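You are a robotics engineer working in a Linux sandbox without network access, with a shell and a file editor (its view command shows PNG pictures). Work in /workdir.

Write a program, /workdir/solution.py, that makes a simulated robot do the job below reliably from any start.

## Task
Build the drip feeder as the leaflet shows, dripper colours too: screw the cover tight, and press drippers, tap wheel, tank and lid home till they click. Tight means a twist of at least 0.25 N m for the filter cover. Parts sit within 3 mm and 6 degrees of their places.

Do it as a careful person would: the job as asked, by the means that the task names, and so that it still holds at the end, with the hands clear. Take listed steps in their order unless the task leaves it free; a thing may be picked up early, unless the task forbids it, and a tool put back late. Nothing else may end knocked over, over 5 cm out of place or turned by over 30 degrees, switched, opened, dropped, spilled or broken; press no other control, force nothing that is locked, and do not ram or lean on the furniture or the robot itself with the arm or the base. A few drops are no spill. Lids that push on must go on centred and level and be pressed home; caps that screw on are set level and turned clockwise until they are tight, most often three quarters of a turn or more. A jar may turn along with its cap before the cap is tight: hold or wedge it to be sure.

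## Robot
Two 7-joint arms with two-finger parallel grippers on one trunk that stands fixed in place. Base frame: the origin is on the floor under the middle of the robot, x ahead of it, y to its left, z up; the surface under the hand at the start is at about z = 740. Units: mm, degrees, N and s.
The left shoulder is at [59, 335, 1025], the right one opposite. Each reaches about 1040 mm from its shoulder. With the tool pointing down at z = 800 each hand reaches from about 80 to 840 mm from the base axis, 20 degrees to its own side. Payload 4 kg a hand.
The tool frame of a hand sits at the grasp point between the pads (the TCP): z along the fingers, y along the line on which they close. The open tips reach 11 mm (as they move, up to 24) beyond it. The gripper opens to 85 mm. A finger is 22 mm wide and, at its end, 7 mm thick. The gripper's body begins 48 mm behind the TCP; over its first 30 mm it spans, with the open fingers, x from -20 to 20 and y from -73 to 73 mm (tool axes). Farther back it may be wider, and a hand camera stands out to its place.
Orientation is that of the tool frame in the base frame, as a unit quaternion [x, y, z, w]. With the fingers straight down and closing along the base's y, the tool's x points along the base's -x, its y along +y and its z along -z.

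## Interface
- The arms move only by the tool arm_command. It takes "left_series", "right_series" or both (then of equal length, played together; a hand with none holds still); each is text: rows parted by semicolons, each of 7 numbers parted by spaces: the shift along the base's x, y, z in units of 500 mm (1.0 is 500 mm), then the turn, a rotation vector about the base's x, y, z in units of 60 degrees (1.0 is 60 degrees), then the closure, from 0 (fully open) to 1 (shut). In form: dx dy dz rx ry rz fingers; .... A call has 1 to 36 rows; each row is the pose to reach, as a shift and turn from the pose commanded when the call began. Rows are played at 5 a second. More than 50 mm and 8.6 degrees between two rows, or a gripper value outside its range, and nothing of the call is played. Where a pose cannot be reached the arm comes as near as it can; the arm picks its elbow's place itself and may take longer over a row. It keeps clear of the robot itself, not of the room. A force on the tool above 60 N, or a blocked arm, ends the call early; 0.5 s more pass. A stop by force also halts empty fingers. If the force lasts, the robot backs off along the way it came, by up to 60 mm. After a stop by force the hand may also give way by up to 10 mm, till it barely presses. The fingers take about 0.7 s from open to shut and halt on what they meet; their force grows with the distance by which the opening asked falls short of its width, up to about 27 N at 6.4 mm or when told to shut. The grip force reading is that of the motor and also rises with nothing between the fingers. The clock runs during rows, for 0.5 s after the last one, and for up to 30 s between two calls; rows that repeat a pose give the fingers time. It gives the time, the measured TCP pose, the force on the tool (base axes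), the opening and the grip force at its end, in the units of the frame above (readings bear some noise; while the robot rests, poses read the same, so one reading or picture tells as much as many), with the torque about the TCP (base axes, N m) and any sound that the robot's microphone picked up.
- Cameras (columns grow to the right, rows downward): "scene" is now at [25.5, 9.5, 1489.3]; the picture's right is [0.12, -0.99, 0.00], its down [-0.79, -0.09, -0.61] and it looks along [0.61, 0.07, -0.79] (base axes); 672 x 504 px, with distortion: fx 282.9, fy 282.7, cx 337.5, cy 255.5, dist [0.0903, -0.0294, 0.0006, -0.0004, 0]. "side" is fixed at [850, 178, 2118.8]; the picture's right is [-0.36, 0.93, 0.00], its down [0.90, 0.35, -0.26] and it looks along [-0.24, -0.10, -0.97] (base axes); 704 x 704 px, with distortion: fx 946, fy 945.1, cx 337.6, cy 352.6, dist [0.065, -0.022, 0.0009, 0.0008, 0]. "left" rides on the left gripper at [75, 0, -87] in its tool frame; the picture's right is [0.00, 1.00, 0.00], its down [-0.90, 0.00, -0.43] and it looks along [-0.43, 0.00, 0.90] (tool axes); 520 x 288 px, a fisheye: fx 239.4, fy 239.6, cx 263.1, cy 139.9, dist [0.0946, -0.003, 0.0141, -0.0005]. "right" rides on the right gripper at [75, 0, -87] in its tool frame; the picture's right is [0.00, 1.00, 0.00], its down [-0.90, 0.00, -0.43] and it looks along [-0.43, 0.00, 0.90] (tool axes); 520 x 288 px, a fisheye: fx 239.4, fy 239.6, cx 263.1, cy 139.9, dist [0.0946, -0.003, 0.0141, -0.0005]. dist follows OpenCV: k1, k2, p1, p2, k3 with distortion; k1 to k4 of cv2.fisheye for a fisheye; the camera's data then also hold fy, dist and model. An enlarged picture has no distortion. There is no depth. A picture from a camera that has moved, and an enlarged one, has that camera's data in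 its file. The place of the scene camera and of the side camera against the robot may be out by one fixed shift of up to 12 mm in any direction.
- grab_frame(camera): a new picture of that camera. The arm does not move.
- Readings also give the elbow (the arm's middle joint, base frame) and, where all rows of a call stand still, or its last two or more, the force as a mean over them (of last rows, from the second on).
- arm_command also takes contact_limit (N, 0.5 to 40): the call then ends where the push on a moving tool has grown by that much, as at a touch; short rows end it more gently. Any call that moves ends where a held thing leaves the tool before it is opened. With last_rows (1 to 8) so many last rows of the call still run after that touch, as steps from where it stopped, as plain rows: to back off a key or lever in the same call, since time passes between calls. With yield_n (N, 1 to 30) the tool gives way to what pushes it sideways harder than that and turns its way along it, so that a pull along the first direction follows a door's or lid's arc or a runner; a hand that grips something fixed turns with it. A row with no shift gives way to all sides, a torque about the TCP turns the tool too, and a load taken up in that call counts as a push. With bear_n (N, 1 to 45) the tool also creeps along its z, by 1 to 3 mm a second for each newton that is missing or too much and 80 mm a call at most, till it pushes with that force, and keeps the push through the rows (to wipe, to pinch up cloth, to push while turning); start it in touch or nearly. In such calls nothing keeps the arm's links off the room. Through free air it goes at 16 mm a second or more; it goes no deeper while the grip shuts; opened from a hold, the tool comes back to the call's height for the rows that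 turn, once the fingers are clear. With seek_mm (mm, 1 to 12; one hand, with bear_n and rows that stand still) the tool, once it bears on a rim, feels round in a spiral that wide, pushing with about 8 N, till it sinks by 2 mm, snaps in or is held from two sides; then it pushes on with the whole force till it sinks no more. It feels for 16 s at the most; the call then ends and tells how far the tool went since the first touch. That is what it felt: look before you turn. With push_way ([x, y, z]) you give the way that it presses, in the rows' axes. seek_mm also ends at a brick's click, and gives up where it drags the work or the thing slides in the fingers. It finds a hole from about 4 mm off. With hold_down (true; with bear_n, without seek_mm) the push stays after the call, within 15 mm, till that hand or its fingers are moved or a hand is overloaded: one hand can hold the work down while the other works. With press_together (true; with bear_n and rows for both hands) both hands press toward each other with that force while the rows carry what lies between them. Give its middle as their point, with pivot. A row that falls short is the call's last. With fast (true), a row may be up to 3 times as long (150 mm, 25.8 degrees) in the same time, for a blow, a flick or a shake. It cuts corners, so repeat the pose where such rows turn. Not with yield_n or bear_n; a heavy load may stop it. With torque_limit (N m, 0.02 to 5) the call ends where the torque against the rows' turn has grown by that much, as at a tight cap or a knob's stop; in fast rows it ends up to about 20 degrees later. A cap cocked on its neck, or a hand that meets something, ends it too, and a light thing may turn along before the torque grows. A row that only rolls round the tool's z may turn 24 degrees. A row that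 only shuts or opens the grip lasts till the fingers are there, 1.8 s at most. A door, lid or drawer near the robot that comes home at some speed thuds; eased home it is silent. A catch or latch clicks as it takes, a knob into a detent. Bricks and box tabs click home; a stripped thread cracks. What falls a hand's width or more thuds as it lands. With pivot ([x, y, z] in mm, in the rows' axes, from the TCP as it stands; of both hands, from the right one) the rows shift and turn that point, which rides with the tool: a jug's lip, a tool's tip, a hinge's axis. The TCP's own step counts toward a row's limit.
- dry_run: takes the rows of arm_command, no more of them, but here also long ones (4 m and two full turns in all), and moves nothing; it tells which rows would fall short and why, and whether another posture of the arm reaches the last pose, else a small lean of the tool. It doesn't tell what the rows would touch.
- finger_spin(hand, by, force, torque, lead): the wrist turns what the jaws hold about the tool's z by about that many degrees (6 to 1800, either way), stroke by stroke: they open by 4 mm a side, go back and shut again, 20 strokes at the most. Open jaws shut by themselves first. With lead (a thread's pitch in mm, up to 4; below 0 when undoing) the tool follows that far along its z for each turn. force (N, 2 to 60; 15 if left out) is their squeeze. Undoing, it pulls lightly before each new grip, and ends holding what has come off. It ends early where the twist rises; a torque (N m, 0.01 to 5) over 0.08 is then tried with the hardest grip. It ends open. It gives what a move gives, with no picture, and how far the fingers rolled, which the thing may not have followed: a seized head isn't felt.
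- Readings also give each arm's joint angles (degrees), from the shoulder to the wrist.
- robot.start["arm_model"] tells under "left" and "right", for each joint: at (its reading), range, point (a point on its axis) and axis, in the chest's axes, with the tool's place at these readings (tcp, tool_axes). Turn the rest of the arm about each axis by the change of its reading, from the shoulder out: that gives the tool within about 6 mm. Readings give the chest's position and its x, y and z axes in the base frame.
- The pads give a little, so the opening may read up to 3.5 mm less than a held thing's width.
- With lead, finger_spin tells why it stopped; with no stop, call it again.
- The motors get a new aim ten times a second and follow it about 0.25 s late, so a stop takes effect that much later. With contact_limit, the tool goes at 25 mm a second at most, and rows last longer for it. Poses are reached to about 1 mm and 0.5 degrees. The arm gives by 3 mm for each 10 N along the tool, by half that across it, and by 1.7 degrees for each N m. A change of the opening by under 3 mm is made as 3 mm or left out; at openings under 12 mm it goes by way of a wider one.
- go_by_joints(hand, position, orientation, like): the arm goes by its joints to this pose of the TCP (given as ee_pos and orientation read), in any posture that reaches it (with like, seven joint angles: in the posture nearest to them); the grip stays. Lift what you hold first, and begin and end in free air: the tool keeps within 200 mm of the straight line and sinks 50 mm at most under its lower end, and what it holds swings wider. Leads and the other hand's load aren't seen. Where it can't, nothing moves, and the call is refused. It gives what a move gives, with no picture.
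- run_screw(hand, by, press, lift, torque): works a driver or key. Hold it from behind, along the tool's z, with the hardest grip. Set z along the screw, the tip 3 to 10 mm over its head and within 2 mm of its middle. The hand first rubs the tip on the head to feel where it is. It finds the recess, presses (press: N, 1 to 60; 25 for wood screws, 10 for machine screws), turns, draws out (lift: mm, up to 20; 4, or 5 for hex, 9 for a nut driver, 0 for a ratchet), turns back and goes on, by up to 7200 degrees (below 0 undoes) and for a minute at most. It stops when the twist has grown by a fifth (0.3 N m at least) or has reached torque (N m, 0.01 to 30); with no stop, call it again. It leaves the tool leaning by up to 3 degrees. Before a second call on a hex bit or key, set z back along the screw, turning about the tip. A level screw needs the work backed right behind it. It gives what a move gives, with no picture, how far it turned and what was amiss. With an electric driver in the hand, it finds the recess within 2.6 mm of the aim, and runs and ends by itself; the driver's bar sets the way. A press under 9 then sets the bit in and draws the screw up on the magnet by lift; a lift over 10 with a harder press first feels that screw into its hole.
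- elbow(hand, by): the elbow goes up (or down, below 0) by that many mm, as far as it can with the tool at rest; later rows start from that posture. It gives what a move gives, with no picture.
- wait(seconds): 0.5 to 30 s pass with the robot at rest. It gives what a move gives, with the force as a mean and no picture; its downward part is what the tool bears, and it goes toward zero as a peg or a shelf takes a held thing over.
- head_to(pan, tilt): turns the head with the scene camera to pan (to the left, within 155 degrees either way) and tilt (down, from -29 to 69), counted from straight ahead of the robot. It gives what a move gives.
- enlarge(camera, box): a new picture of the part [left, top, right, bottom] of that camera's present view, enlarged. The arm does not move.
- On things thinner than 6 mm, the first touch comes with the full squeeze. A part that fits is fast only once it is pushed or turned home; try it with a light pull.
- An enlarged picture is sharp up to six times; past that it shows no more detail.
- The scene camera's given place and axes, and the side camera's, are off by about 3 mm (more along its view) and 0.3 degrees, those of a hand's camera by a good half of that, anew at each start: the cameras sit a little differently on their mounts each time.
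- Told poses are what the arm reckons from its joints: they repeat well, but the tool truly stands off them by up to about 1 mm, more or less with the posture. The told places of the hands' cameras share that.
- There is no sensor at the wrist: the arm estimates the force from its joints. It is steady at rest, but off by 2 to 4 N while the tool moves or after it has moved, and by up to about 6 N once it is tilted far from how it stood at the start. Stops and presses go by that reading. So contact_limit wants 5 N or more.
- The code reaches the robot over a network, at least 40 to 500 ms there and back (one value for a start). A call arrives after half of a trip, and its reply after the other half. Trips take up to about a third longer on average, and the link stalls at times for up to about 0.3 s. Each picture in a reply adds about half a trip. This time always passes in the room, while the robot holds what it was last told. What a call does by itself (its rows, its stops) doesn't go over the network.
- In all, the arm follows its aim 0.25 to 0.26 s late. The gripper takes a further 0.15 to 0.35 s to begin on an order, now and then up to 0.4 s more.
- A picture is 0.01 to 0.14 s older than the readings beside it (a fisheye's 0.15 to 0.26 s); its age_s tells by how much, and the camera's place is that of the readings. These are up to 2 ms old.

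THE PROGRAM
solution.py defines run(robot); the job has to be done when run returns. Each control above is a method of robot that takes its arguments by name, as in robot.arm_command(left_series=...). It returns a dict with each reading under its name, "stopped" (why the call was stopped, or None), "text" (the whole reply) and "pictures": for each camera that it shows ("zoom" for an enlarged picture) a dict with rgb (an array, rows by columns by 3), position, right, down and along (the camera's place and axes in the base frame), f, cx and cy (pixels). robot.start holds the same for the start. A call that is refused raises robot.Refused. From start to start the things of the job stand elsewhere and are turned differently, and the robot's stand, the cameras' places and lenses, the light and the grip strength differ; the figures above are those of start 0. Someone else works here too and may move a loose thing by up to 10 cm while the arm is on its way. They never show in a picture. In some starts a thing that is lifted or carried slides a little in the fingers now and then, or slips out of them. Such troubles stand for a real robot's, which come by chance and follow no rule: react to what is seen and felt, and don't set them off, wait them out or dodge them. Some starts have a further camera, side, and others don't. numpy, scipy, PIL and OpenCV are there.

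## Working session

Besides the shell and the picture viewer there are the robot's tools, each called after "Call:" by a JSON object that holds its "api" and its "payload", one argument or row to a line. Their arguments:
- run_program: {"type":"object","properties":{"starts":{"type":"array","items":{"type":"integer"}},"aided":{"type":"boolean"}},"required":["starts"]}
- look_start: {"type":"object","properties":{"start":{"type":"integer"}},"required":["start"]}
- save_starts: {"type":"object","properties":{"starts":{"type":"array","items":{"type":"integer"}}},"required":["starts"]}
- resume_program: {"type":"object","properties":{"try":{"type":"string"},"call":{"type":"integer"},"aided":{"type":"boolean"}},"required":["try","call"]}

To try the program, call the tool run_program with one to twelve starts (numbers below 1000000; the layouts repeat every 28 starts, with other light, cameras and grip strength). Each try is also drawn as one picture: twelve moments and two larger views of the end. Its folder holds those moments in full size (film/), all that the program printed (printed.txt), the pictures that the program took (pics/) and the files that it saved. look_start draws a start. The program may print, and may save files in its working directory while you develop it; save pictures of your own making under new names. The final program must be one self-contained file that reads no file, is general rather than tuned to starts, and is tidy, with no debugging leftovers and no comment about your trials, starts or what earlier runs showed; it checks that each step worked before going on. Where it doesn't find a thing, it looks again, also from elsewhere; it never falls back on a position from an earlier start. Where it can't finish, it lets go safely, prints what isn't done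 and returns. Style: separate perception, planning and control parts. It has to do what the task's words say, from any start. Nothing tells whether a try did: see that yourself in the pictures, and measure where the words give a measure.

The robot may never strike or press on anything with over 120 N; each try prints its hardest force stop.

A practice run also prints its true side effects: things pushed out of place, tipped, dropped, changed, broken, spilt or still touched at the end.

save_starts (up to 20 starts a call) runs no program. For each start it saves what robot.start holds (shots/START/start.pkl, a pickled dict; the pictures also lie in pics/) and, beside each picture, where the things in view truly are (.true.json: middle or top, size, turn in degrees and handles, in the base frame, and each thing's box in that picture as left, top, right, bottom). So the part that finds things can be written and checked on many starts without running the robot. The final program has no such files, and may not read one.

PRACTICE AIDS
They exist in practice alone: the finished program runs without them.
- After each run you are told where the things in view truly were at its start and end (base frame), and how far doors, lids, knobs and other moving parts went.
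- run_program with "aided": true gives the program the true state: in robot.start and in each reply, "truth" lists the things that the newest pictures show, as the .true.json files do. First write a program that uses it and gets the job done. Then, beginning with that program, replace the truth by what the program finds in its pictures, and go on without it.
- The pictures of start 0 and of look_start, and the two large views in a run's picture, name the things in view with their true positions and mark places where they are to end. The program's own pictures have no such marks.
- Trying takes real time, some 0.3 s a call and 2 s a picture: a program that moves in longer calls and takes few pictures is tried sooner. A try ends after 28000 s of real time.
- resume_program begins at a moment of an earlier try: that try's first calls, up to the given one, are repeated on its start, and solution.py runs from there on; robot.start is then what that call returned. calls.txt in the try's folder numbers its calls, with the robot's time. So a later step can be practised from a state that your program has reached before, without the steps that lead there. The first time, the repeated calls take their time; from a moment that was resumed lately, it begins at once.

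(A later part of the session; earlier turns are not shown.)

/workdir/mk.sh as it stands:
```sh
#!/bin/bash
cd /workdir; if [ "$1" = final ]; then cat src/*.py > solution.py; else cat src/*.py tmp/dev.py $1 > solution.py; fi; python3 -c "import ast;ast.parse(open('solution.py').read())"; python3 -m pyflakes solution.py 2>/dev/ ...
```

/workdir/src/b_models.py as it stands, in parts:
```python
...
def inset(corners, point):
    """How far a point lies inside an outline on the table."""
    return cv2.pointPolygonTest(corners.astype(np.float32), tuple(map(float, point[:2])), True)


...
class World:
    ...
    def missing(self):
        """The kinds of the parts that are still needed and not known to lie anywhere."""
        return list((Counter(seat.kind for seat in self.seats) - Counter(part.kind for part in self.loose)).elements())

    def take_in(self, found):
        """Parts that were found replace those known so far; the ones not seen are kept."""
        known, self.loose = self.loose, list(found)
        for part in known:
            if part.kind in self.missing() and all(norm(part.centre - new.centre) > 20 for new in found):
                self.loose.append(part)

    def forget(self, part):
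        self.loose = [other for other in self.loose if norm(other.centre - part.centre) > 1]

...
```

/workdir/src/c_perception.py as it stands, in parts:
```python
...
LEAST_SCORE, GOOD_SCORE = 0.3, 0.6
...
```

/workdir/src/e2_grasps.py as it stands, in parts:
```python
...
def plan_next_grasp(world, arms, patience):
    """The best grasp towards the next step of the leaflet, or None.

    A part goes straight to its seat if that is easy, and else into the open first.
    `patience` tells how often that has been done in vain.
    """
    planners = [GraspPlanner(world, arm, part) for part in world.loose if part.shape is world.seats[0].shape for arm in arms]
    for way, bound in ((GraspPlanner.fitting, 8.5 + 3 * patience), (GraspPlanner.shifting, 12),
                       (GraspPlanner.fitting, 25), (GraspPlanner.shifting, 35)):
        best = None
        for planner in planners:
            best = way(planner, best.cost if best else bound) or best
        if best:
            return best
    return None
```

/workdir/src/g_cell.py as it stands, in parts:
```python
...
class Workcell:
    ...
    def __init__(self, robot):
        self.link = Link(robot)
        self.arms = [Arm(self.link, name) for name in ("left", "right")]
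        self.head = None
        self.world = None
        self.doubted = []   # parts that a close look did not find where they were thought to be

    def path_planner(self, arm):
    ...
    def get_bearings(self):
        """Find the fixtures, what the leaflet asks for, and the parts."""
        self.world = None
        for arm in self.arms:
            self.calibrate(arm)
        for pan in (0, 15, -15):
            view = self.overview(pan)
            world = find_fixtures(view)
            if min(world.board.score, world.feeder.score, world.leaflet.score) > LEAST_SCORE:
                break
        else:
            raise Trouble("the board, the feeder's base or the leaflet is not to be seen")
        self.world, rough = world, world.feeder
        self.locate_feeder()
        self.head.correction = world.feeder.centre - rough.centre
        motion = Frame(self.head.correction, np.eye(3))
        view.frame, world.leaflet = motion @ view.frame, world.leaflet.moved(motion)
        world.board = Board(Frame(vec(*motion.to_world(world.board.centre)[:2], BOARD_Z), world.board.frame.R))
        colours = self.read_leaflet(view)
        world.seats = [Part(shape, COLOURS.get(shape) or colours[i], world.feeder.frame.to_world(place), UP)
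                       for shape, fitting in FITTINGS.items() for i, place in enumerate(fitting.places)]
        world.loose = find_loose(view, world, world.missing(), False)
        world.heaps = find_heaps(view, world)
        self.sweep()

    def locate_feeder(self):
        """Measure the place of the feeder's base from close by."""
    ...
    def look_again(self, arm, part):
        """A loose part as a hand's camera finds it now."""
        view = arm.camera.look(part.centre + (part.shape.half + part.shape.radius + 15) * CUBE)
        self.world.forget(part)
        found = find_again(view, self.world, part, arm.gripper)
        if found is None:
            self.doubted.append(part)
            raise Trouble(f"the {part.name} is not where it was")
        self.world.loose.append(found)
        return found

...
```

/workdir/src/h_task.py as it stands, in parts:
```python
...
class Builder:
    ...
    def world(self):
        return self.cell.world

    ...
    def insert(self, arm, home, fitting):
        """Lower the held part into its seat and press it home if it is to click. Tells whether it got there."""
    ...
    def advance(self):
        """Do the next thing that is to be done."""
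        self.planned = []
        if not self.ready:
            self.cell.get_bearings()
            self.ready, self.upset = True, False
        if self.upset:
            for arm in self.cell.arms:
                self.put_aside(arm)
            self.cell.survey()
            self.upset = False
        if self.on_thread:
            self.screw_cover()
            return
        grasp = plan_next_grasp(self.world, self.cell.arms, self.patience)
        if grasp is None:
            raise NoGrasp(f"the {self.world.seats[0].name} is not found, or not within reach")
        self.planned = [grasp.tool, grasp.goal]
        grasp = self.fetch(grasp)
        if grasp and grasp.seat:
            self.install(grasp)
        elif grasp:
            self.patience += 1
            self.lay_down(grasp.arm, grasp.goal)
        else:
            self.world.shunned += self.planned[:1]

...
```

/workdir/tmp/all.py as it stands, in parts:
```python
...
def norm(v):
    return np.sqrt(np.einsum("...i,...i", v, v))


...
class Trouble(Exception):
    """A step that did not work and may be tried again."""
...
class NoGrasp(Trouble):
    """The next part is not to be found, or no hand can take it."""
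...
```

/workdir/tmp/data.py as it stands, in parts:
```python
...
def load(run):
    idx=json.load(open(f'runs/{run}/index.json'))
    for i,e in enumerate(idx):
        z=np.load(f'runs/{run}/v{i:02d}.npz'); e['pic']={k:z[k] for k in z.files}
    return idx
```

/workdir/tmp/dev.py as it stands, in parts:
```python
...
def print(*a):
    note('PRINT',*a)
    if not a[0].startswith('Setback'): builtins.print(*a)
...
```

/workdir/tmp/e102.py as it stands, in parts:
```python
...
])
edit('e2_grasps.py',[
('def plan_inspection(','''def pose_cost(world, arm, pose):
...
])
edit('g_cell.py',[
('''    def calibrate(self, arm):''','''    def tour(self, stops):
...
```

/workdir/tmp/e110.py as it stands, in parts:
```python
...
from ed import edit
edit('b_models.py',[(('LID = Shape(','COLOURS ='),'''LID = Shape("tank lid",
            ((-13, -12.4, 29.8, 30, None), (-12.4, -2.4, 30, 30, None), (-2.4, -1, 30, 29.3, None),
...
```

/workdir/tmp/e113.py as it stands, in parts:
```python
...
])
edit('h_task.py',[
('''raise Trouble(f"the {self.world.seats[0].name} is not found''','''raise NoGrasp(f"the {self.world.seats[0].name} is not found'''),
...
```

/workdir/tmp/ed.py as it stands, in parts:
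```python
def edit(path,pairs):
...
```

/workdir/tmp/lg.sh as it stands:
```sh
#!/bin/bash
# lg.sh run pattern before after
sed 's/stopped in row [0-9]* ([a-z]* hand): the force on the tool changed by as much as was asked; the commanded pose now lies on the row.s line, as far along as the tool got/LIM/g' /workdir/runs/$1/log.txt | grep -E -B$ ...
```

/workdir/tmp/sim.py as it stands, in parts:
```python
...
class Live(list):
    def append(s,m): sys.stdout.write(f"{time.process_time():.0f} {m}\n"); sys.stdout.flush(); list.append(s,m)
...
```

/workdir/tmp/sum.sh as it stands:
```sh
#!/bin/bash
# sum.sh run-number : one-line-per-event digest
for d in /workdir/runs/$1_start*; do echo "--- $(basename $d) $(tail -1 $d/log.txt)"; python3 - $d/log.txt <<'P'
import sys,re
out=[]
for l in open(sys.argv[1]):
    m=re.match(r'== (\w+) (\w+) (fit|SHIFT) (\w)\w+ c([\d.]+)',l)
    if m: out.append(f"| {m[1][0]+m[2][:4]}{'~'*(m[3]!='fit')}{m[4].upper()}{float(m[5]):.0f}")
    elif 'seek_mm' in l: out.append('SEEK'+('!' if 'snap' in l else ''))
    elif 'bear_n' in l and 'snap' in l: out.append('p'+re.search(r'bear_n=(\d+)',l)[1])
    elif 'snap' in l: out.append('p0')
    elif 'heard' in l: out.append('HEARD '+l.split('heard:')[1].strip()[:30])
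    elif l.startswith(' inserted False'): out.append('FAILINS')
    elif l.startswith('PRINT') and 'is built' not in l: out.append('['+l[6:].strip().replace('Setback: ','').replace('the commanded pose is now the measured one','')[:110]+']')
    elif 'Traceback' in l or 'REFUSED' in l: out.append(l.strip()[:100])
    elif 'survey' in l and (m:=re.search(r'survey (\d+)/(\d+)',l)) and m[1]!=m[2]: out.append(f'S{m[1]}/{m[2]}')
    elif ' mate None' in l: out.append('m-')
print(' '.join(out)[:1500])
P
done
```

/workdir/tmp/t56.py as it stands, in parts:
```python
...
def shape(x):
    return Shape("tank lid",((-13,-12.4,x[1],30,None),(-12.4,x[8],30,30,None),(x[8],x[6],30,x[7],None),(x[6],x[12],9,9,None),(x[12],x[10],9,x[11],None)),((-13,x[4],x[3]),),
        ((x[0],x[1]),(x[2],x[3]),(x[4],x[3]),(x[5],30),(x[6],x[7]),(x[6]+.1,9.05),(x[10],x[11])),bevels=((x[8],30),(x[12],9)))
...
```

```bash
cd /workdir && tmp/sum.sh 024 | cut -c1-700; tmp/lg.sh 024_start108 "== feed tank" 0 22 230 | head -60
```

```text
--- 024_start100 END cpu 167.03 t 893.7 calls 391
| bdripL2 p18 | rdripL4 p18 | gdripR5 p18 | gdripR7 p18 | bdrip~R1 | bdripR5 p18 | rdrip~R3 | rdripR6 p18 | twheeR1 p18 | fscreL3 | osealL6 | fcoveL1 | ftankL2 [the feed tank is not where it was.] | ftankL2 p25 | tlidL2 p18
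--- 024_start101 END cpu 220.28 t 1025.1 calls 430
| rdripR5 p18 | bdripR5 p18 | bdripL6 p18 | gdripR7 p18 | gdrip~R1 | gdripL6 p18 | rdrip~L4 | rdrip~R2 [the red dripper has slipped out of the fingers.] | rdrip~R4 | rdripR5 p18 | twheeR1 p12 | fscreL3 | osealL3 | fcoveL1 | ftankL2 SEEK p25 | tlidL2 p18
--- 024_start102 END cpu 275.76 t 959.3 calls 436
| rdripR2 p18 | rdripR5 p18 | gdripL5 [the green dripper has slipped out of the fingers.] | gdripR4 p18 | bdripR8 | bdrip~R1 [the blue dripper has slipped out of the fingers.] | bdripR7 p18 | bdripL7 | bdrip~L1 | bdripR5 p12 | gdrip~L4 | gdripR4 p12 | twheeR1 p12 | fscreL3 | osealL3 | fcoveR1 | ftankL2 p25 | tlidL2 p12
--- 024_start103 END cpu 175.0 t 819.6 calls 400
| rdripL5 SEEK p18 | rdripR5 p18 | gdripL5 p18 | bdrip~L1 | bdripL4 p18 | gdrip~R2 | gdripR4 p18 | bdrip~R2 | bdripR5 p18 | twheeR1 p12 | fscreL3 | osealL3 | fcoveL1 | ftankL2 p25 | tlidL2 p18
--- 024_start104 END cpu 166.94 t 842.4 calls 394
| bdripR2 p18 | gdripR4 p18 | gdripR5 p18 | rdripL5 p18 | bdripR5 p18 | rdripR7 | rdrip~L3 | rdripL5 SEEK p25 | twheeR1 p12 | fscreL3 | osealL3 | fcoveL1 | ftank~L2 | ftankL2 p25 | tlidL2 SEEK p12
--- 024_start105 END cpu 158.81 t 854.7 calls 415
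| rdripR5 p12 | bdripR5 p12 | gdripL6 p25 | bdrip~L1 | bdripR4 p12 | rdrip~R1 | rdripR5 p12 | gdrip~L4 | gdripR4 p18 | twheeR1 p0 | fscre~L0 | fscreL8 | osealR6 | fcoveL0 | ftankL2 p25 | tlidL2 p0
--- 024_start106 END cpu 288.74 t 1068.8 calls 440
| rdripL4 p18 | rdripR5 p18 | gdripR5 p18 | bdripL5 p18 | bdrip~R2 | bdripR5 p12 | gdrip~R1 [the fingers missed the green dripper.] | gdripR5 p18 | twheeR1 [the tap wheel has slipped out of the fingers.] | twheeR1 | twhee~L10 | twheeR3 p12 | fscreR3 | osealL3 | fcoveR1 | ftankL2 p25 | tlidL2 p18
--- 024_start107 END cpu 185.58 t 891.2 calls 395
| rdripL4 p18 | gdripR4 p12 | bdripL5 | bdripL4 p18 | gdripR4 p18 | rdrip~R1 | rdripR5 p18 | bdrip~L4 | bdripR4 p18 | twheeR0 p12 | fscreL3 | osealL3 | fcoveL0 | ftankL3 p25 | tlidL2 p18
--- 024_start108 END cpu 353.9 t 841.7 calls 408
| bdripL4 p18 | rdripR4 [the red dripper is not where it was.] | rdripR5 p18 | gdripL5 SEEK p18 | gdripR5 p18 | rdripR6 p18 | bdrip~R2 | bdripR5 p18 | twheeR2 p12 | fscreL4 | osealL3 | fcoveL1 | ftankL3 [the feed tank has slipped out of the fingers.] HEARD thud S1/2 | ftankL2 [the feed tank is not found, or not within reach.] S1/2 [the feed tank is not found, or not within reach.] S1/2 [the feed tank is not found, or not within reach.] S1/2 [the feed tank is not found, or not within reach.] S1/2 [the feed tank is not found, or not within reach.] S1/2 [the feed tank is not found, or not within reach.] [Not done: feed tank, tank lid.]
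--- 024_start109 END cpu 184.61 t 909.5 calls 396
| bdripR5 p18 | rdripR5 p18 | rdripR5 p18 | bdripR7 p18 | gdrip~R1 | gdripR5 p18 | gdrip~R1 | gdripR5 p18 | twheeR1 p12 | fscreL4 | osealL4 | fcoveL1 | ftankL2 p18 | tlidL2 p18
--- 024_start110 END cpu 171.21 t 953.6 calls 410
| gdripL5 p18 | bdripR6 SEEK p18 | bdripR6 p18 | rdrip~L1 | rdripL5 p12 | gdrip~R2 | gdripL5 p12 | rdrip~R4 | rdripR6 SEEK! | twheeR1 p12 | fscreL4 | osealL3 | fcoveL1 | ftankL2 p25 | tlidL2 p12
--- 024_start111 END cpu 157.69 t 820.7 calls 380
| bdripL2 p18 | rdripL5 p18 | gdripR6 p18 | rdripR6 p18 | gdripL7 p18 | bdrip~L2 | bdripL5 p18 | twheeR1 p12 | fscreL6 | osealL3 | fcoveR1 | ftankL2 p25 | tlidL2 p12
== feed tank fit left c3.0 at [749.1 456.6 766.6] ax [ 1.   0.  -0.1] mid [-10.   -0.   16.8] open 70.0 z [-0.   0.5 -0.9] gz [-0.2 -1.  -0.1] 0.6s
  #336 t762 l 20 p [760.6 413.  840.5] F [-0.8  0.8  1.9] Tz -0.02 o 69.1 g 0.1
 d95 again feed tank moved [3.2 1.1 0.9] ax [1.0, -0.06, 0.0] s 0.86 err [ 0.3 -0.3  0.5] tilt 90/90
  #338 t765 l 2 p [764.2 413.9 842.9] F [-0.8  2.   1.6] Tz -0.24 o 69.1 g 0.1
  #339 t766 l 3 p [763.5 433.3 807. ] F [-1.8  1.5  1.8] Tz -0.11 o 69.1 g 0.0
  #340 t768 l 7 contact_limit=8 p [762.2 449.2 781.9] F [0.9 1.  0.9] Tz 0.04 o 69.1 g 0.0
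  #341 t770 l 3 p [762.7 448.7 781.3] F [0.5 1.2 1.1] Tz -0.1 o 53.5 g 33.3
  #342 t772 l 5 p [762.5 449.  832.1] F [0.3 1.6 1.1] Tz -0.22 o 53.5 g 32.9
  #344 t777 l 36 p [655.8 207.6 851.8] F [ 1.3 -0.3 -0.1] Tz -0.19 o 0.0 g 26.4 STOP stopped in row 19 (left hand): the held thing left the tool; the commanded pose is now the measured one stopped in row 19 (left hand): the held t
  #345 t779 l 3 p [655.9 207.9 851.8] F [ 1.5 -0.4  0.2] Tz -0.19 o 59.3 g 0.1
PRINT Setback: the feed tank has slipped out of the fingers.
  #347 t782 l 14 p [ 379.6  560.  1000.3] F [1.9 1.  0.3] Tz -0.11 o 59.3 g 0.1 heard: thud
 d96 survey 1/2 14s [67]
  #357 t804 l 23 p [ 461.   175.2 1026.3] F [0.2 2.4 0.1] Tz -0.02 o 85.2 g 0.1
  #359 t806 l 5 p [ 470.   129.9 1030.4] F [ 0.4  1.2 -0.4] Tz -0.17 o 85.2 g 0.0
 d97 survey 1/1 13s [66]
== feed tank fit left c1.9 at [257.9 122.1 766.8] ax [ 0.7  0.  -0.7] mid [-7.1 -0.  23.3] open 70.0 z [-0.1  0.7 -0.7] gz [ 0.2 -0.7 -0.7] 1.4s
  #365 t825 l 16 p [268.4  51.4 826.2] F [0.2 1.5 2.4] Tz -0.14 o 70.1 g 0.1
 d98 again feed tank moved [-160.4 1346.3  222.6] ax [-0.94, 0.35, 0.0] s 0.51 err [-245.6 1575.5  962.3] tilt 90/90
== NO GRASP 9.0s
PRINT Setback: the feed tank is not found, or not within reach.
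  #368 t842 l 17 p [ 379.7  559.7 1000.7] F [ 0.7 -0.1 -0.5] Tz -0.15 o 70.1 g 0.1
 d99 survey 1/2 14s [68]
== NO GRASP 10.1s
PRINT Setback: the feed tank is not found, or not within reach.
 d100 survey 1/2 14s [68]
== NO GRASP 10.3s
PRINT Setback: the feed tank is not found, or not within reach.
 d101 survey 1/2 12s [68]
== NO GRASP 9.5s
PRINT Setback: the feed tank is not found, or not within reach.
 d102 survey 1/2 13s [68]
== NO GRASP 9.7s
PRINT Setback: the feed tank is not found, or not within reach.
 d103 survey 1/2 13s [69]
== NO GRASP 9.9s
PRINT Setback: the feed tank is not found, or not within reach.
PRINT Not done: feed tank, tank lid.
END cpu 353.9 t 841.7 calls 408
```

```bash
cd /workdir && python3 - <<'E'
import pickle
for n in (95,96,97,98):
    d=pickle.load(open(f'runs/024_start108/d{n:03d}.pkl','rb'))
    print(n,[(t['centre'],t['tilt'],t.get('turn') or t.get('yaw')) for t in d['truth'] if t['name']=='feed tank'])
print(d['world'][-1])
E
sed -n 344,368p runs/024_start108/calls.txt | cut -c1-60 | tr '\n' ';'; python3 - <<'E'
import cv2
a=cv2.imread('/workdir/runs/024_start108/d096.jpg'); print(a.shape)
cv2.imwrite('/workdir/tmp/m.jpg',cv2.resize(a,None,fx=1100/a.shape[1],fy=1100/a.shape[1],interpolation=cv2.INTER_AREA))
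E
sed -n 300,600p src/c_perception.py
```

```text
95 [([752.0, 458.0, 767.0], 90, -93.0)]
96 [([343.0, -107.0, 27.0], 90, 146.0)]
97 [([343.0, -107.0, 27.0], 90, 146.0)]
98 [([343.0, -107.0, 27.0], 90, 146.0)]
[[ 284.          703.99975586]
 [ 284.         -808.        ]
 [1075.99987793 -808.        ]
 [1075.99987793  703.99975586]]
344 776.9 s arm_command;345 778.7 s arm_command;346 779.0 s dry_run;347 782.3 s arm_command;348 782.4 s enlarge;349 782.6 s enlarge;350 782.7 s enlarge;351 782.9 s enlarge;352 783.1 s enlarge;353 783.3 s enlarge;354 783.5 s enlarge;355 783.6 s enlarge;356 799.1 s dry_run;357 804.4 s arm_command;358 804.5 s dry_run;359 806.1 s arm_command;360 806.2 s enlarge;361 806.4 s enlarge;362 806.5 s enlarge;363 806.7 s enlarge;364 821.1 s dry_run;365 824.9 s arm_command;366 825.1 s enlarge;367 837.7 s dry_run;368 841.7 s arm_command;(977, 1966, 3)
    points = np.stack([x, y, np.full(x.shape, TABLE_Z)], -1)
    return view.project(points), view.shows(points)


def find_table(view):
    """The corners of the table's top, as far as it shows."""
    pixels, shown = level_grid(view)
    labels, count = ndimage.label(ndimage.binary_opening((view.sample(view.paints["table"], pixels) > 0.5) & shown, iterations=4))
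    large = np.flatnonzero(np.bincount(labels.ravel()) * GRID_CELL ** 2 > 150 ** 2)
    cells = np.argwhere(np.isin(labels, large[large > 0]))
    return GRID_LOW + GRID_CELL * cv2.boxPoints(cv2.minAreaRect(cells.astype(np.int32)))


def match_fixture(view, found):
    """The best rough match of a fixture in the neighbourhood of a guess."""
    scale = view.scale(found.centre)
    for yaws, cell, margin in ((np.arange(-40.0, 41.0, 4.0), 10, 220), (np.arange(-3.0, 3.1), 4, 60)):
        guesses = [replace(found, frame=found.frame.turned(turn(UP, yaw), found.centre)) for yaw in yaws]
        pixels = view.project(np.vstack([hull for hull, _ in found.patches(view.eye)]))
        found = match_things(view, guesses, pixels.min(0) - margin * scale, pixels.max(0) + margin * scale,
                             cell * scale)[0]
    return found


def find_fixture(view, kind, places, height_spread):
    """The board, feeder or leaflet, sought around these places."""
    found = max((match_fixture(view, kind(Frame(place, np.eye(3)))) for place in places), key=lambda one: one.score)
    fits = [fit_edges(view, replace(found, frame=found.frame.shifted(shift)), (20, 20, height_spread, 0, 0, 5),
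                      8 * view.scale(found.centre)) for shift in (0 * X, 6 * X, -6 * X, 10 * X, -10 * X)]
    best = max(fits, key=lambda fit: fit.support)
    return replace(best.thing, score=best.support)


def find_fixtures(view):
    """The world of the table, the board, the feeder and the leaflet, from a view of the whole table."""
    def all_over(z):
        return [vec(*table.mean(0) + (x, y), z) for x in (0, 200, -200) for y in (0, -300, 300)]

    table = find_table(view)
    board = find_fixture(view, Board, all_over(BOARD_Z), 15)
    leaflet = find_fixture(view, Leaflet, all_over(board.centre[2] + TABLE_Z - BOARD_Z), 2)
    return World(table, board, find_fixture(view, Feeder, [board.centre], 2), leaflet)


def read_colour_order(view, leaflet):
    """The dripper colours of the leaflet's view from above, left to right, or None."""
    across, up = np.meshgrid(np.arange(0, -leaflet.WIDTH / 2, -0.5), np.arange(0, leaflet.LENGTH / 3, 0.5))
    pixels = view.project(leaflet.sheet.to_world(np.stack([0 * up, across, up], -1)))
    dots = []
    for colour in DRIPPER_COLOURS:
        inked = (view.sample(view.paints[colour], pixels) > 0.4).astype(np.uint8)
        dots += [(*middle, colour) for middle, _, _ in blobs(cv2.dilate(inked, np.ones((5, 5), np.uint8)), 120)]
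    for first in dots:
        row = sorted(dot for dot in dots if abs(dot[1] - first[1]) < 12)
        gaps = np.diff([dot[0] for dot in row])
        if len(row) == len(Feeder.HOLES) and gaps.max() < 1.3 * gaps.min():
            return [dot[2] for dot in row]
    return None


def attitudes(shape):
    """Axes along which a loose part may point."""
    tilts = sorted({*shape.rests, *((18, 60, 76, 104, 120) if shape.long else (15, 30, 45, 60, 90, 120, 160))})
    counts = [1 if tilt % 180 == 0 else 30 if shape.long and tilt == 90 else 16 if 40 < tilt < 160 else 8
              for tilt in tilts]
    return [turn(UP, 360 * i / count) @ turn(Y, tilt) @ UP for tilt, count in zip(tilts, counts) for i in range(count)]


def settled(view, world, part, window):
    """The part slid along its line of sight, by `window` at most, to each place where it rests; the nearest first."""
    ray = (view.eye - part.centre) / (view.eye - part.centre)[2]
    rises = np.linspace(-window, window, 21)
    gaps = world.drop_heights(part, part.centre + rises[:, None] * ray, 3.5 + 1 / view.scale(part.centre))
    rises = sorted((rises - gaps)[np.abs(gaps) <= window / 10], key=abs)
    return [replace(part, centre=part.centre + ray * rise) for i, rise in enumerate(rises)
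            if all(abs(rise - nearer) > 4 for nearer in rises[:i])]


def refine_loose(view, world, part, unsure, blockers, reach):
    """Fit a part that rests somewhere; gives the evidence for it, and the part scored by edges and paints."""
    tilt = 2.5 if part.levelled() else 10
    part = max((fit_edges(view, spun, (12, 12, 5, tilt, tilt, 15), reach, blockers) for spun in part.spins()),
               key=lambda fit: fit.hit).thing
    if part.levelled():
        part, tilt = part.levelled(), 0.2
    rests = settled(view, world, part, 10)
    fit = fit_edges(view, (rests + [part])[0], (8, 8, 0.5 if rests else 4, tilt, tilt, 10), reach / 2 + 1, blockers)
    paint = paint_share(view, fit.thing, unsure)
    usual = 0.85 ** sum((not rests, not fit.thing.levelled(), fit.thing.axis[2] < -0.5))
    return fit.hit * fit.support * (0.5 + paint) * usual, replace(fit.thing, score=fit.support * np.sqrt(paint))


def grounds_behind(view, world, pixel, lift):
    """The heights of the floors, far apart, over which a point `lift` high would show at this pixel."""
    levels = np.arange(TABLE_Z, TABLE_Z + 100, 2.0)
    floors = world.floor_under(np.array([view.on_level(pixel, level + lift) for level in levels]), 3)
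    highest = floors[np.abs(floors - levels) <= 1].max(initial=TABLE_Z)
    usual = floors[levels == BOARD_Z][0]
    return [usual, highest] if highest > usual + 15 else [usual]


def distinct(matches):
    """The best few matches that differ in attitude."""
    matches, picks = sorted(matches, key=lambda part: -part.score * (1 if part.levelled() else 0.85)), []
    for part in matches:
        spacing = 13 if len(picks) < 4 else 40
        if len(picks) < 7 and part.score > max(0.13, 0.55 * matches[0].score) \
                and all(angle_between(part.axis, pick.axis) > spacing for pick in picks):
            picks.append(part)
    return picks


def fit_in_box(view, world, shape, colour, low, high, unsure, blockers, expected=None):
    """The best fit of a shape whose middle shows in or near a box of the picture.

    With `expected`, the part as it was last seen, a poor fit is tried anew from attitudes close to it.
    """
    def resting(axis, ground):
        lift = -Part(shape, colour, np.zeros(3), axis).footing()[:, 2].min()
        return Part(shape, colour, view.on_level(middle, ground + lift), axis)

    def matched(parts):
        return match_things(view, parts, low - margin, high + margin, cell, unsure)

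    def refined(parts):
        rests = [one for part in parts for one in settled(view, world, part, 22)[:2] or [part]]
        return [refine_loose(view, world, part, unsure, blockers, 2 + 1.5 * cell) for part in rests]

    middle = (low + high) / 2
    grounds = grounds_behind(view, world, middle, shape.radius)
    scale = view.scale(resting(UP, grounds[0]).centre)
    margin, cell = 1.5 * shape.size * scale, max(np.sqrt(shape.radius) * scale / 3.2, 1)
    fits = refined(matched([expected])) if expected else []
    for ground in grounds:
        fits += refined(distinct(matched([resting(axis, ground) for axis in attitudes(shape)])))
    if fits and not shape.long:
        fits += refined([best_of(fits).upended()])
    for _ in range(2 if expected else 0):
        best = best_of(fits)
        if best.score < GOOD_SCORE:
            level, steep = basis(best.axis)
            fits += refined(matched([replace(best, axis=turns(a * level + b * steep) @ best.axis)
                                     for a in (-7, 0, 7) for b in (-7, 0, 7)]))
            shifts = lattice(0.4 * shape.half * best.axis, 5 * level, 1)
            slid = slide_outline(view, best, blockers, shifts, turn(level, np.arange(-4.0, 4.1)))
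            fits.append(refine_loose(view, world, slid, unsure, blockers, scale))
    return best_of(fits)


def best_of(fits):
    """Of pairs of evidence and part, the part with the most; None if there are none."""
    return max(fits, key=lambda fit: fit[0], default=(0, None))[1]


def isolation(view, part, unsure):
    """How much of a band around a part's picture is not of its own paint."""
    inner, outer = (view.cover(part.hulls(), grow) for grow in (2, 2 + int(5 * view.scale(part.centre))))
    alike = (view.paints[KIN.get(part.colour, part.colour)] * ~unsure)[outer & ~inner]
    return 1 - alike.sum() / max(len(alike), 1)


def dyed_cloth(view, colour, scale):
    """Mask of the stretches of a part's paint that are far too large to be a part."""
    if colour not in KIN:
        return np.zeros(view.rgb.shape[:2], bool)
    mask = (view.paints[KIN[colour]] > 0.5).astype(np.uint8)
    labels, _ = ndimage.label(cv2.morphologyEx(mask, cv2.MORPH_CLOSE, np.ones((int(6 * scale) + 1,) * 2, np.uint8)))
    return (np.bincount(labels.ravel()) > (65 * scale) ** 2)[labels] & (labels > 0)


def find_parts(view, world, shape, colour, count, taken, blockers):
    """Up to `count` loose parts of one kind outside the pixels `taken`, best first."""
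    found, tried, taken = [], [], taken.copy()
    scale = view.scale(view.on_level(view.size / 2, BOARD_Z))
    grain = np.ones((int(0.38 * min(shape.radius, shape.half) * scale) + 1,) * 2, np.uint8)
    cloth = dyed_cloth(view, colour, scale)
    while len(tried) < count + 6:
        mask = cv2.morphologyEx(((view.paints[colour] > 0.5) & ~taken).astype(np.uint8), cv2.MORPH_OPEN, grain) > 0
        spots = [(trust, *spot) for trust, region in ((1, ~cloth), (0.6, cloth))
                 for spot in blobs(mask & region, 0.35 * (shape.radius * scale) ** 2)
                 if all(norm(spot[0] - old) > 2 for old in tried) and norm(spot[2] - spot[1]) < 220 * scale
                 and inset(world.table, view.on_level(spot[0], BOARD_Z)) > -15]
        if not spots:
            break
        trust, middle, low, high = spots[0]
        tried.append(middle)
        part = fit_in_box(view, world, shape, colour, low, high, taken, blockers)
        if part is None:
            continue
        part.score *= trust * isolation(view, part, taken)
        if part.score > LEAST_SCORE:
            found.append(part)
            taken |= view.cover(part.hulls(), 2)
    return sorted(found, key=lambda part: -part.score)[:count]


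def find_heaps(view, world):
    """The cloths: whatever large thing lies on the table and is not of the kit."""
    pixels, shown = level_grid(view)
    top = view.cover([np.c_[world.table, np.full(4, TABLE_Z)]]) & ~hidden_by(view, world.solids()[1:])
    fabric = (view.sample(sum(view.paints[paint] for paint in FABRICS) * top, pixels) > 0.5) & shown
    labels, count = ndimage.label(ndimage.binary_opening(ndimage.binary_closing(fabric, iterations=2), iterations=3))
    heaps = [ndimage.binary_fill_holes(labels == i + 1) for i in range(count)]
    depth = ndimage.distance_transform_edt
    return [Heap(GRID_LOW, GRID_CELL, GRID_CELL * (depth(~heap) - depth(heap)))
            for heap in heaps if heap.sum() * GRID_CELL ** 2 > 80 ** 2]


def hidden_by(view, solids, grow=0):
    """Mask of the pixels behind those of the solids that lie before the camera."""
    corners = [solid.corners() for solid in solids]
    return view.cover([points for points in corners if view.frame.to_local(points)[:, 2].min() > 5], grow)


def find_again(view, world, part, gripper):
    """A loose part, which the world does not list, as it lies now near where it was; or None."""
    unsure = hidden_by(view, gripper.solids() + solids_of(world.loose + world.built))
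    pixel, slack = view.project(part.centre), 8 * view.scale(part.centre)
    found = fit_in_box(view, world, part.shape, part.colour, pixel - slack, pixel + slack, unsure,
                       world.floors() + gripper.solids(), part)
    found.score *= isolation(view, found, unsure) if part.colour in KIN else 1
    return found if found.score > LEAST_SCORE + 0.05 else None


def fit_held(view, gripper, part):
    """A part between the pads, where it was or where it has slid to; None if it does not show there."""
    sight, across = unit(part.centre - view.eye), gripper.tool.R[:, 1]
    axes = np.array([cross(across, sight), across, sight]).T
    blockers, scale = gripper.solids(), view.scale(part.centre)
    unsure = hidden_by(view, blockers)
    soft = FITTINGS[part.shape].soft   # then its size in the picture does not tell how far away it is
    part = replace(part, squash=soft * across * 0.8 * max(1 - gripper.opening / 2 / part.shape.radius, 0))

    def tried(start, reach=2.5):
        wobble = 6 if part.shape.lobes else 1
        spreads = 2, 0.6, 0.02 if soft else 3, wobble, 3, wobble
        fit = max((fit_edges(view, spun, spreads, reach * scale, blockers, axes) for spun in start.spins()),
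                  key=lambda fit: fit.hit)
        fit = fit_edges(view, fit.thing, spreads, scale, blockers, axes)
        paint = paint_share(view, fit.thing, unsure)
        slide = (norm(fit.thing.centre - part.centre) / 15) ** 2 + (angle_between(fit.thing.axis, part.axis) / 40) ** 2
        evidence = fit.hit * fit.support * (0.5 + paint) / np.sqrt(1 + 2 * slide)
        return evidence, replace(fit.thing, score=fit.support * np.sqrt(paint))

    evidence, found = tried(part)
    fits = [(1.1 * evidence, found)]
    if found.score < GOOD_SCORE or norm(found.centre - part.centre) > 2.5:
        swung = [replace(part, axis=turn(across, swing) @ part.axis) for swing in (0.0, 15.0, -15.0, 32.0, -32.0)]
        fits += [tried(replace(start, centre=part.centre + shift * axes[:, 0])) for shift in (0, 4, -4, 8, -8) for start in swung]
        if part.shape.long:
            shifts = lattice(0.4 * part.shape.half * part.axis, 8 * cross(across, part.axis), 1)
            fits += [tried(slide_outline(view, start, blockers, shifts, turn(across, np.arange(-7.0, 7.1))), 1.2) for start in swung[:3]]
    found = best_of(fits)
    return replace(found, squash=np.zeros(3)) if found.score > LEAST_SCORE else None


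def fit_feeder(view, world, point, blockers, slack):
    """The feeder as it stands now, at most about `slack` from where it was; None if it is plainly not there.

    The fit is truest around `point`. With too little of it in sight, it is taken to stand as before.
    """
    assembly = slide_outline(view, Assembly(world.feeder, world.built, point), blockers,
                             lattice(slack * X, slack * Y, 1), turn(UP, np.linspace(-0.15, 0.15, 5) * slack))
    fit = fit_edges(view, assembly, (3, 3, 1, 0, 0, 1), 1.8 * view.scale(point), blockers)
    if fit.hit + fit.missed < 240:
        return world.feeder
    return fit.thing.feeder if fit.support > 0.45 else None


def fit_upright(view, part, blockers):
    """A part that stands at its height but has some play, as it stands now; None if too little of it shows."""
    fit = fit_edges(view, part, (1.5, 1.5, 0.3, 0, 0, 0), 2 * view.scale(part.centre), blockers)
    return fit.thing if fit.hit > 50 and fit.support > 0.5 else None


def fit_seated(view, part, blockers):
    """A part as it sits at or near its place, or None if it does not show there."""
    scale = view.scale(part.centre)
    fits = [fit_edges(view, replace(part, centre=part.centre + rise * UP), (1, 1, 3, 3, 3, 0), 2 * scale, blockers)
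            for rise in (0, 3, 6, 10)]
    best = max(fits, key=lambda fit: fit.hit * fit.support)
    return best.thing if best.support > 0.45 else None


def find_loose(view, world, wanted, hidden):
    """The wanted kinds of parts that lie loose in a view of the table, outside the pixels `hidden`."""
    taken = hidden | hidden_by(view, solids_of(world.built) + world.leaflet.solids()[:1], 3)
    found = []
    for shape, colour in sorted(set(wanted), key=lambda kind: (SEARCH_ORDER.index(kind[0]), kind[1])):
        alike = colour in ("black", "grey") and hidden_by(view, world.feeder.solids(), 3)
        for part in find_parts(view, world, shape, colour, wanted.count((shape, colour)), taken | alike, world.floors()[1:]):
            taken |= view.cover(part.hulls(), 2)
            found.append(part)
    return found
```

View /workdir/tmp/m.jpg

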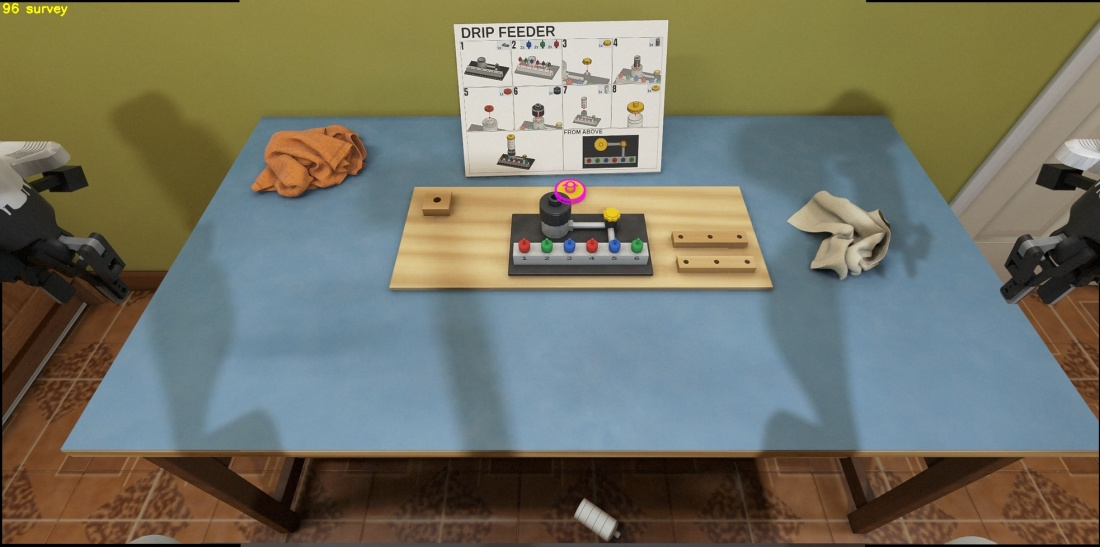

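```bash
cd /workdir && for s in 101 102 106; do echo "### $s"; tmp/lg.sh 024_start$s "has slipped" 9 0 175 | grep -v "r 2 p\|l 2 p"; done
```

```text
### 101
  #196 t426 l 36 p [ 379.1  560.4 1000.7] F [ 1.1 -0.6  1.2] Tz -0.09 o 31.1 g 0.1
  #198 t431 r 22 p [ 532.5 -171.8  845.3] F [-0.2 -1.   0.6] Tz -0.02 o 45.1 g 0.0
 d39 again red dripper moved [-0.4  2.4  1.7] ax [0.52, 0.85, 0.0] s 0.72 err [ 0.7  1.7 -1.3] tilt 90/90
  #201 t436 r 3 p [ 532.7 -169.   804.4] F [-0.8 -0.1  0.7] Tz 0.08 o 45.1 g 0.1
  #202 t438 r 7 contact_limit=8 p [ 533.2 -169.9  775.3] F [ 0.1 -0.3  2.3] Tz 0.12 o 45.1 g 0.0
  #203 t440 r 3 p [ 532.4 -169.8  775.4] F [-1.9 -1.   1.3] Tz 0.05 o 28.8 g 31.3
  #204 t441 r 5 p [ 533.4 -170.5  819.7] F [-1.2 -0.1  1.1] Tz 0.0 o 0.0 g 22.0 STOP stopped in row 4 (right hand): the held thing left the tool; the commanded pose is now the
  #205 t443 r 3 p [ 533.4 -170.5  819.7] F [-1.3 -0.3  1.2] Tz 0.01 o 34.7 g 0.0
PRINT Setback: the red dripper has slipped out of the fingers.
### 102
  #81 t172 l 24 p [ 490.6 -327.8  825.1] F [-0.9 -0.2 -1.7] Tz 0.15 o 36.9 g 0.0
 d15 again green dripper moved [ 2.3  2.2 -0.1] ax [0.05, 1.0, -0.0] s 0.81 err [0.5 1.8 0.1] tilt 90/90
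  #84 t175 l 3 p [ 490.7 -346.7  791.4] F [-0.5 -0.7 -0.9] Tz 0.05 o 36.9 g 0.1
  #85 t178 l 8 contact_limit=8 p [ 491.2 -363.2  765.5] F [ 0.1 -0.9 -0.4] Tz -0.03 o 36.9 g 0.1
  #86 t179 l 3 p [ 491.5 -363.   766.4] F [-0.1 -2.   2.2] Tz 0.04 o 20.7 g 37.6
  #87 t181 l 5 p [ 490.9 -363.3  815.9] F [-1.8 -1.6 -1. ] Tz 0.16 o 20.7 g 37.9
  #89 t183 l 31 p [ 493.4 -320.1  879.3] F [ 0.4 -1.5 -1.3] Tz -0.13 o 0.0 g 31.0 STOP stopped in row 6 (left hand): the held thing left the tool; the commanded pose is now th
  #90 t184 l 3 p [ 493.5 -320.   879.2] F [ 1.7 -2.  -1.6] Tz -0.14 o 26.7 g 0.1
PRINT Setback: the green dripper has slipped out of the fingers.
--
  #129 t283 r 11 p [ 560.2 -323.4  845.9] F [ 1.4  0.3 -2.4] Tz -0.04 o 55.2 g 0.1
 d25 again blue dripper moved [ 1.8  1.2 -0.3] ax [0.96, 0.28, 0.0] s 0.85 err [ 0.2  0.4 -0.2] tilt 90/90
  #132 t287 r 3 p [ 562.2 -323.   805.1] F [-0.1  0.4 -0.8] Tz -0.03 o 55.2 g 0.0
  #133 t290 r 8 contact_limit=8 p [ 562.1 -321.7  775.2] F [-0.4  1.8 -1. ] Tz -0.08 o 55.2 g 0.1
  #134 t292 r 3 p [ 562.2 -321.7  775.4] F [-0.3  1.6 -0.8] Tz -0.07 o 38.7 g 36.9
  #135 t293 r 5 p [ 562.3 -322.6  826.1] F [ 0.  -0.1 -2.7] Tz -0.07 o 38.7 g 38.1
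  #137 t295 r 12 p [ 505.1 -364.2  807.1] F [-1.1  0.2  0. ] Tz 0.0 o 27.6 g 0.1 STOP stopped in row 6 (right hand): the held thing left the tool; the commanded pose is now th
  #138 t297 r 3 p [ 505.2 -364.   807.3] F [-0.7  0.7  0.1] Tz 0.02 o 44.7 g 0.1
PRINT Setback: the blue dripper has slipped out of the fingers.
### 106
  #220 t471 r 13 p [ 640.7 -328.2  844.5] F [-1.5  1.  -0.8] Tz -0.04 o 48.0 g 0.1
 d47 again tap wheel moved [0.5 2.2 0.2] ax [-0.0, 0.0, 1.0] s 0.72 err [0.5 0.7 0.2] tilt 0/0
  #223 t476 r 3 p [ 641.3 -325.3  804.5] F [0.1 2.3 0.6] Tz -0.05 o 48.0 g 0.0
  #224 t479 r 7 contact_limit=8 p [ 641.5 -325.1  775.9] F [-1.3 -0.7 -0.7] Tz 0.03 o 48.0 g 0.1
  #225 t480 r 3 p [ 641.7 -325.1  775.4] F [-1.8 -0.3 -1.8] Tz -0.01 o 31.6 g 38.1
  #226 t482 r 5 p [ 641.7 -325.4  825.1] F [-1.3  0.2 -2. ] Tz -0.05 o 31.6 g 37.8
  #228 t484 r 21 p [ 634.4 -283.9  857.3] F [-1.3 -0.6 -1.8] Tz 0.03 o 0.0 g 29.5 STOP stopped in row 4 (right hand): the held thing left the tool; the commanded pose is now t
  #229 t486 r 3 p [ 634.5 -284.1  857.4] F [-1.5 -0.8 -1.7] Tz 0.02 o 37.9 g 0.1
PRINT Setback: the tap wheel has slipped out of the fingers.
```

```bash
cd /workdir && cat > tmp/e1.py <<'E'
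import sys; sys.path.insert(0,'/workdir/tmp')
from ed import edit
edit('c_perception.py',[('''        if part is None:
            continue
        part.score *= trust''','''        if part is None or inset(world.table, part.centre) < -5:
            continue
        part.score *= trust'''),
('''    return found if found.score > LEAST_SCORE + 0.05 else None
''','''    return found if found.score > LEAST_SCORE + 0.05 and norm(found.centre - part.centre) < 2.5 * part.shape.size else None
''')])
edit('g_cell.py',[('''        self.doubted = []   # parts that a close look did not find where they were thought to be
''','''        self.doubted = []   # parts that are to be sought elsewhere than they were thought to be
'''),('''            self.locate_feeder()
        self.sweep()

    def sweep(self):''','''            self.locate_feeder()
        self.sweep()
        if world.missing():
            self.doubted = []

    def doubt(self, part):
        self.world.forget(part)
        self.doubted.append(part)

    def sweep(self):'''),('''            self.doubted.append(part)
            raise Trouble(f"the {part.name} is not where it was")''','''            self.doubt(part)
            raise Trouble(f"the {part.name} is not where it was")''')])
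edit('h_task.py',[('''        if grasp is None:
            raise NoGrasp(''','''        if grasp is None:
            for part in self.world.wanted():
                self.cell.doubt(part)
            raise NoGrasp(''')])
edit('b_models.py',[('''    def take_in(self, found):''','''    def wanted(self):
        """The loose parts that the leaflet's next step takes."""
        return [part for part in self.loose if part.shape is self.seats[0].shape]

    def take_in(self, found):''')])
edit('e2_grasps.py',[('for part in world.loose if part.shape is world.seats[0].shape for arm in arms]','for part in world.wanted() for arm in arms]')])
E
python3 tmp/e1.py; ./mk.sh; cat tmp/t47.py | head -30; cat tmp/t43.py | head -40; cat tmp/held.sh; ls tmp | tr '\n' ' '
```

```text
# regression of find_again with score distribution: t47.py k n [pattern]
from lib import *
import lib
lib.LEAST_SCORE=0
k,n=map(int,sys.argv[1:3]); E=[]; t0=time.time()
F=sorted(glob.glob('runs/%s/d*.pkl'%(sys.argv[3] if len(sys.argv)>3 else '*_start*')))
F=[f for f in F if pickle.load(open(f,'rb'))['tag']=='again'][k::n]
for f in F:
    d=dump(f)
    if not d['truth']: continue
    w=d['world']; p=d['part']; w.forget(p)
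    if '016_start5/' in f: w.board=Board(Frame(vec(639,-90,750),np.eye(3)))
    r=find_again(d['view'],w,p,d['gripper']); t=true_of(d,r or p)
    if t is None or r is None: print(f[5:-4],p.name,'not in view',r and round(r.score,2)); continue
    e=r.centre-t['centre']; da=angle_between(r.axis,UP)-t['tilt']
    if p.shape is SCREEN: da=min(abs(da),abs(180-angle_between(r.axis,UP)-t['tilt']))
    E.append(norm(e))
    bad=norm(e)>3 or abs(da)>6
    if bad or r.score<.52: print('BAD' if bad else 'low',f[5:-4],p.name,e.round(1),round(da),round(r.score,2),flush=True)
print(len(E),'median',np.median(E).round(2),'time',round((time.time()-t0)/len(E),2))
# survey regression: t43.py k n [pattern]
from lib import *
k,n=map(int,sys.argv[1:3]); t0=time.time()
F=sorted(glob.glob('runs/%s/d*.pkl'%(sys.argv[3] if len(sys.argv)>3 else '*_start*')))
F=[f for f in F if pickle.load(open(f,'rb'))['tag']=='survey' and '016_start5/' not in f][k::n]
for f in F:
    d=dump(f); w=d['world']; v=d['view']; st=int(re.search(r'start(\d+)',f)[1])
    head=v.eye[2]>1400
    first=not w.built and not w.loose
    T=truth0(st) if first else d['truth']
    if not T or not head: continue
    wanted=[(SH[s],c) for s,c in d['wanted']]; w.loose=[]; w.heaps=[]
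    R=w.loose=find_loose(v,w,wanted,False); H=find_heaps(v,w); out=[]
    names=Counter(Part(s,c,None,None).name for s,c in wanted)
    for r in R:
        t=min([t for t in T if t['name']==r.name],key=lambda t:norm(r.centre-t['centre']),default=None)
        e=norm(r.centre-t['centre']) if t else 999; names[r.name]-=1
        da=abs(angle_between(r.axis,UP)-t['tilt']) if t and r.shape is not SCREEN else 0
        if e>14 or da>30: out.append(f"{'FALSE' if e>40 else 'off'} {r.name} {r.centre.round()} e{e:.0f} a{da:.0f} s{r.score:.2f}")
    out+=[f'missing {k}' for k,c in names.items() if c]
    print(f[5:-4],len(wanted),f'min {min([r.score for r in R],default=0):.2f}',*out,sep=' | ',flush=True)
print('time',(time.time()-t0)/len(F))
#!/bin/bash
export OMP_NUM_THREADS=1 OPENBLAS_NUM_THREADS=1; cd /workdir
python3 tmp/t45.py 0 2 "$@" > tmp/o0.txt 2>&1 & sleep 15; python3 tmp/t45.py 1 2 "$@" > tmp/o1.txt 2>&1; wait; cat tmp/o0.txt tmp/o1.txt | sort | cut -c1-100
python3 -c "
import pickle,numpy as np
R=[pickle.load(open(f'tmp/held{k}.pkl','rb')) for k in (0,1)]
for s in sorted({*R[0],*R[1]}):
    a=np.array(R[0].get(s,[])+R[1].get(s,[]),float); print(s,len(a),'ok',int(a[:,0].sum()),'slid ok',int(a[:,1].sum()),'score min/med',a[:,2].min().round(2),np.median(a[:,2]).round(2),'err',np.nanmean(a[:,3:],0).round(2))
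"
all.py b0.txt b1.txt cam.py col.py collect.py data.py dev.py e.py e1.py e100.py e101.py e102.py e103.py e104.py e105.py e106.py e107.py e108.py e109.py e110.py e111.py e112.py e113.py e114.py ed.py fail_0_10.pkl fail_0_16.pkl fail_0_19.pkl flip.py held.sh held0.pkl held1.pkl heldlist.pkl jam.py lg.sh lib.py lib0.py limit.py m.jpg m.png m1.jpg m1.png m2.jpg m2.png mont.py near.pkl o0.txt o1.txt o_009_start3.png o_009_start5.png p_err.py rect.py rings.py s1.py sim.py sim0.txt sim_out0.txt sum.sh t1.py t10.py t11.py t12.py t13.py t14.py t15.py t16.py t17.py t18.py t19.py t2.py t20.py t3.py t30.py t31.py t32.py t33.py t34.py t35.py t4.py t40.py t41.py t42.py t43.py t44.py t45.py t46.py t47.py t48.py t49.py t5.py t50.py t51.py t52.py t53.py t54.py t55.py t56.py t57.py t58.py t59.py t6.py t7.py t8.py t9.py w0.png w13.png w14.png w16.png w21.png w4.png w7.png w8.png worlds.pkl 
```

```bash
cd /workdir && export OMP_NUM_THREADS=1 OPENBLAS_NUM_THREADS=1; (timeout 560 python3 tmp/t47.py 0 1 '024_start*' > tmp/o0.txt 2>&1 &) ; timeout 560 python3 tmp/t43.py 0 1 '024_start*' > tmp/o1.txt 2>&1; sleep 5; cat tmp/o0.txt; cut -c1-200 tmp/o1.txt
```

```text
024_start100/d095 feed tank not in view None
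BAD 024_start101/d038 red dripper [ 1.1 -0.7 -3. ] 0 0.64
BAD 024_start101/d098 feed tank [-0.7  4.7 -0.4] 0 0.53
BAD 024_start103/d015 green dripper [-3.7  1.1 -0.5] 0 0.77
BAD 024_start103/d024 blue dripper [-2.5 -3.1 -1.6] 0 0.79
BAD 024_start103/d097 feed tank [-1.2 -3.6 -1.4] 0 0.63
BAD 024_start106/d050 tap wheel [-3.4  0.7 -0.3] 0 0.53
BAD 024_start108/d008 red dripper [-2.9  4.4  0.6] -16 0.18
024_start108/d098 feed tank not in view None
207 median 1.23 time 1.4
024_start100/d000 | 12 | min 0.57
024_start100/d096 | 2 | min 0.69
024_start101/d000 | 12 | min 0.69
024_start101/d040 | 7 | min 0.72
024_start102/d000 | 12 | min 0.59
024_start102/d016 | 10 | min 0.65
024_start102/d026 | 9 | min 0.65
024_start103/d000 | 12 | min 0.71
024_start104/d000 | 12 | min 0.67
024_start105/d000 | 12 | min 0.57
024_start106/d000 | 12 | min 0.70
024_start106/d039 | 7 | min 0.70
024_start106/d048 | 6 | min 0.66 | off tap wheel [ 601. -291.  757.] e1 a180 s0.66
024_start107/d000 | 12 | min 0.64
024_start108/d000 | 12 | min 0.64 | off red dripper [ 684. -327.  772.] e17 a0 s0.70
024_start108/d009 | 11 | min 0.68
024_start108/d096 | 2 | min 0.67 | missing feed tank
024_start108/d099 | 2 | min 0.68 | missing feed tank
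024_start108/d100 | 2 | min 0.68 | missing feed tank
024_start108/d101 | 2 | min 0.68 | missing feed tank
024_start108/d102 | 2 | min 0.68 | missing feed tank
024_start108/d103 | 2 | min 0.69 | missing feed tank
024_start109/d000 | 12 | min 0.64
```

```bash
cd /workdir && ./mk.sh final; head -5 solution.py; python3 - <<'E'
import ast,re,collections
src=open('/workdir/solution.py').read(); t=ast.parse(src)
words=collections.Counter(re.findall(r'[A-Za-z_]\w*',src))
used=collections.Counter()
for n in ast.walk(t):
    if isinstance(n,ast.Name) and isinstance(n.ctx,ast.Load): used[n.id]+=1
    if isinstance(n,ast.Attribute) and isinstance(n.ctx,ast.Load): used[n.attr]+=1
for n in ast.walk(t):
    names=[]
    if isinstance(n,(ast.FunctionDef,ast.ClassDef)): names=[n.name]
    if isinstance(n,ast.Name) and isinstance(n.ctx,ast.Store): names=[n.id]
    if isinstance(n,ast.Attribute) and isinstance(n.ctx,ast.Store): names=[n.attr]
    if isinstance(n,ast.alias): names=[n.asname or n.name]
    for x in names:
        if not used[x] and not x.startswith('_'): print('unused',x,getattr(n,'lineno',''))
for f in ast.walk(t):
    if isinstance(f,ast.FunctionDef):
        loads={n.id for n in ast.walk(f) if isinstance(n,ast.Name) and isinstance(n.ctx,ast.Load)}
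        for x in {n.id for n in ast.walk(f) if isinstance(n,ast.Name) and isinstance(n.ctx,ast.Store)}|{a.arg for a in f.args.args}:
            if x not in loads and x not in('_','self','cls'): print('local unused',f.name,x)
L=src.split('\n'); print(len(L),[ (w,sum(len(l)>w for l in L)) for w in (120,125,130,135)])
E
grep -n -i -E "start [0-9]|trial|debug|earlier run|TODO|truth" solution.py
```

```text
import itertools
import re
from collections import Counter
from dataclasses import dataclass, field, replace
from functools import cache, cached_property
unused run 2517
local unused find_table count
local unused patches eye
local unused patches eye
local unused patches eye
local unused outline eye
local unused outline eye
2519 [(120, 27), (125, 12), (130, 6), (135, 1)]
```

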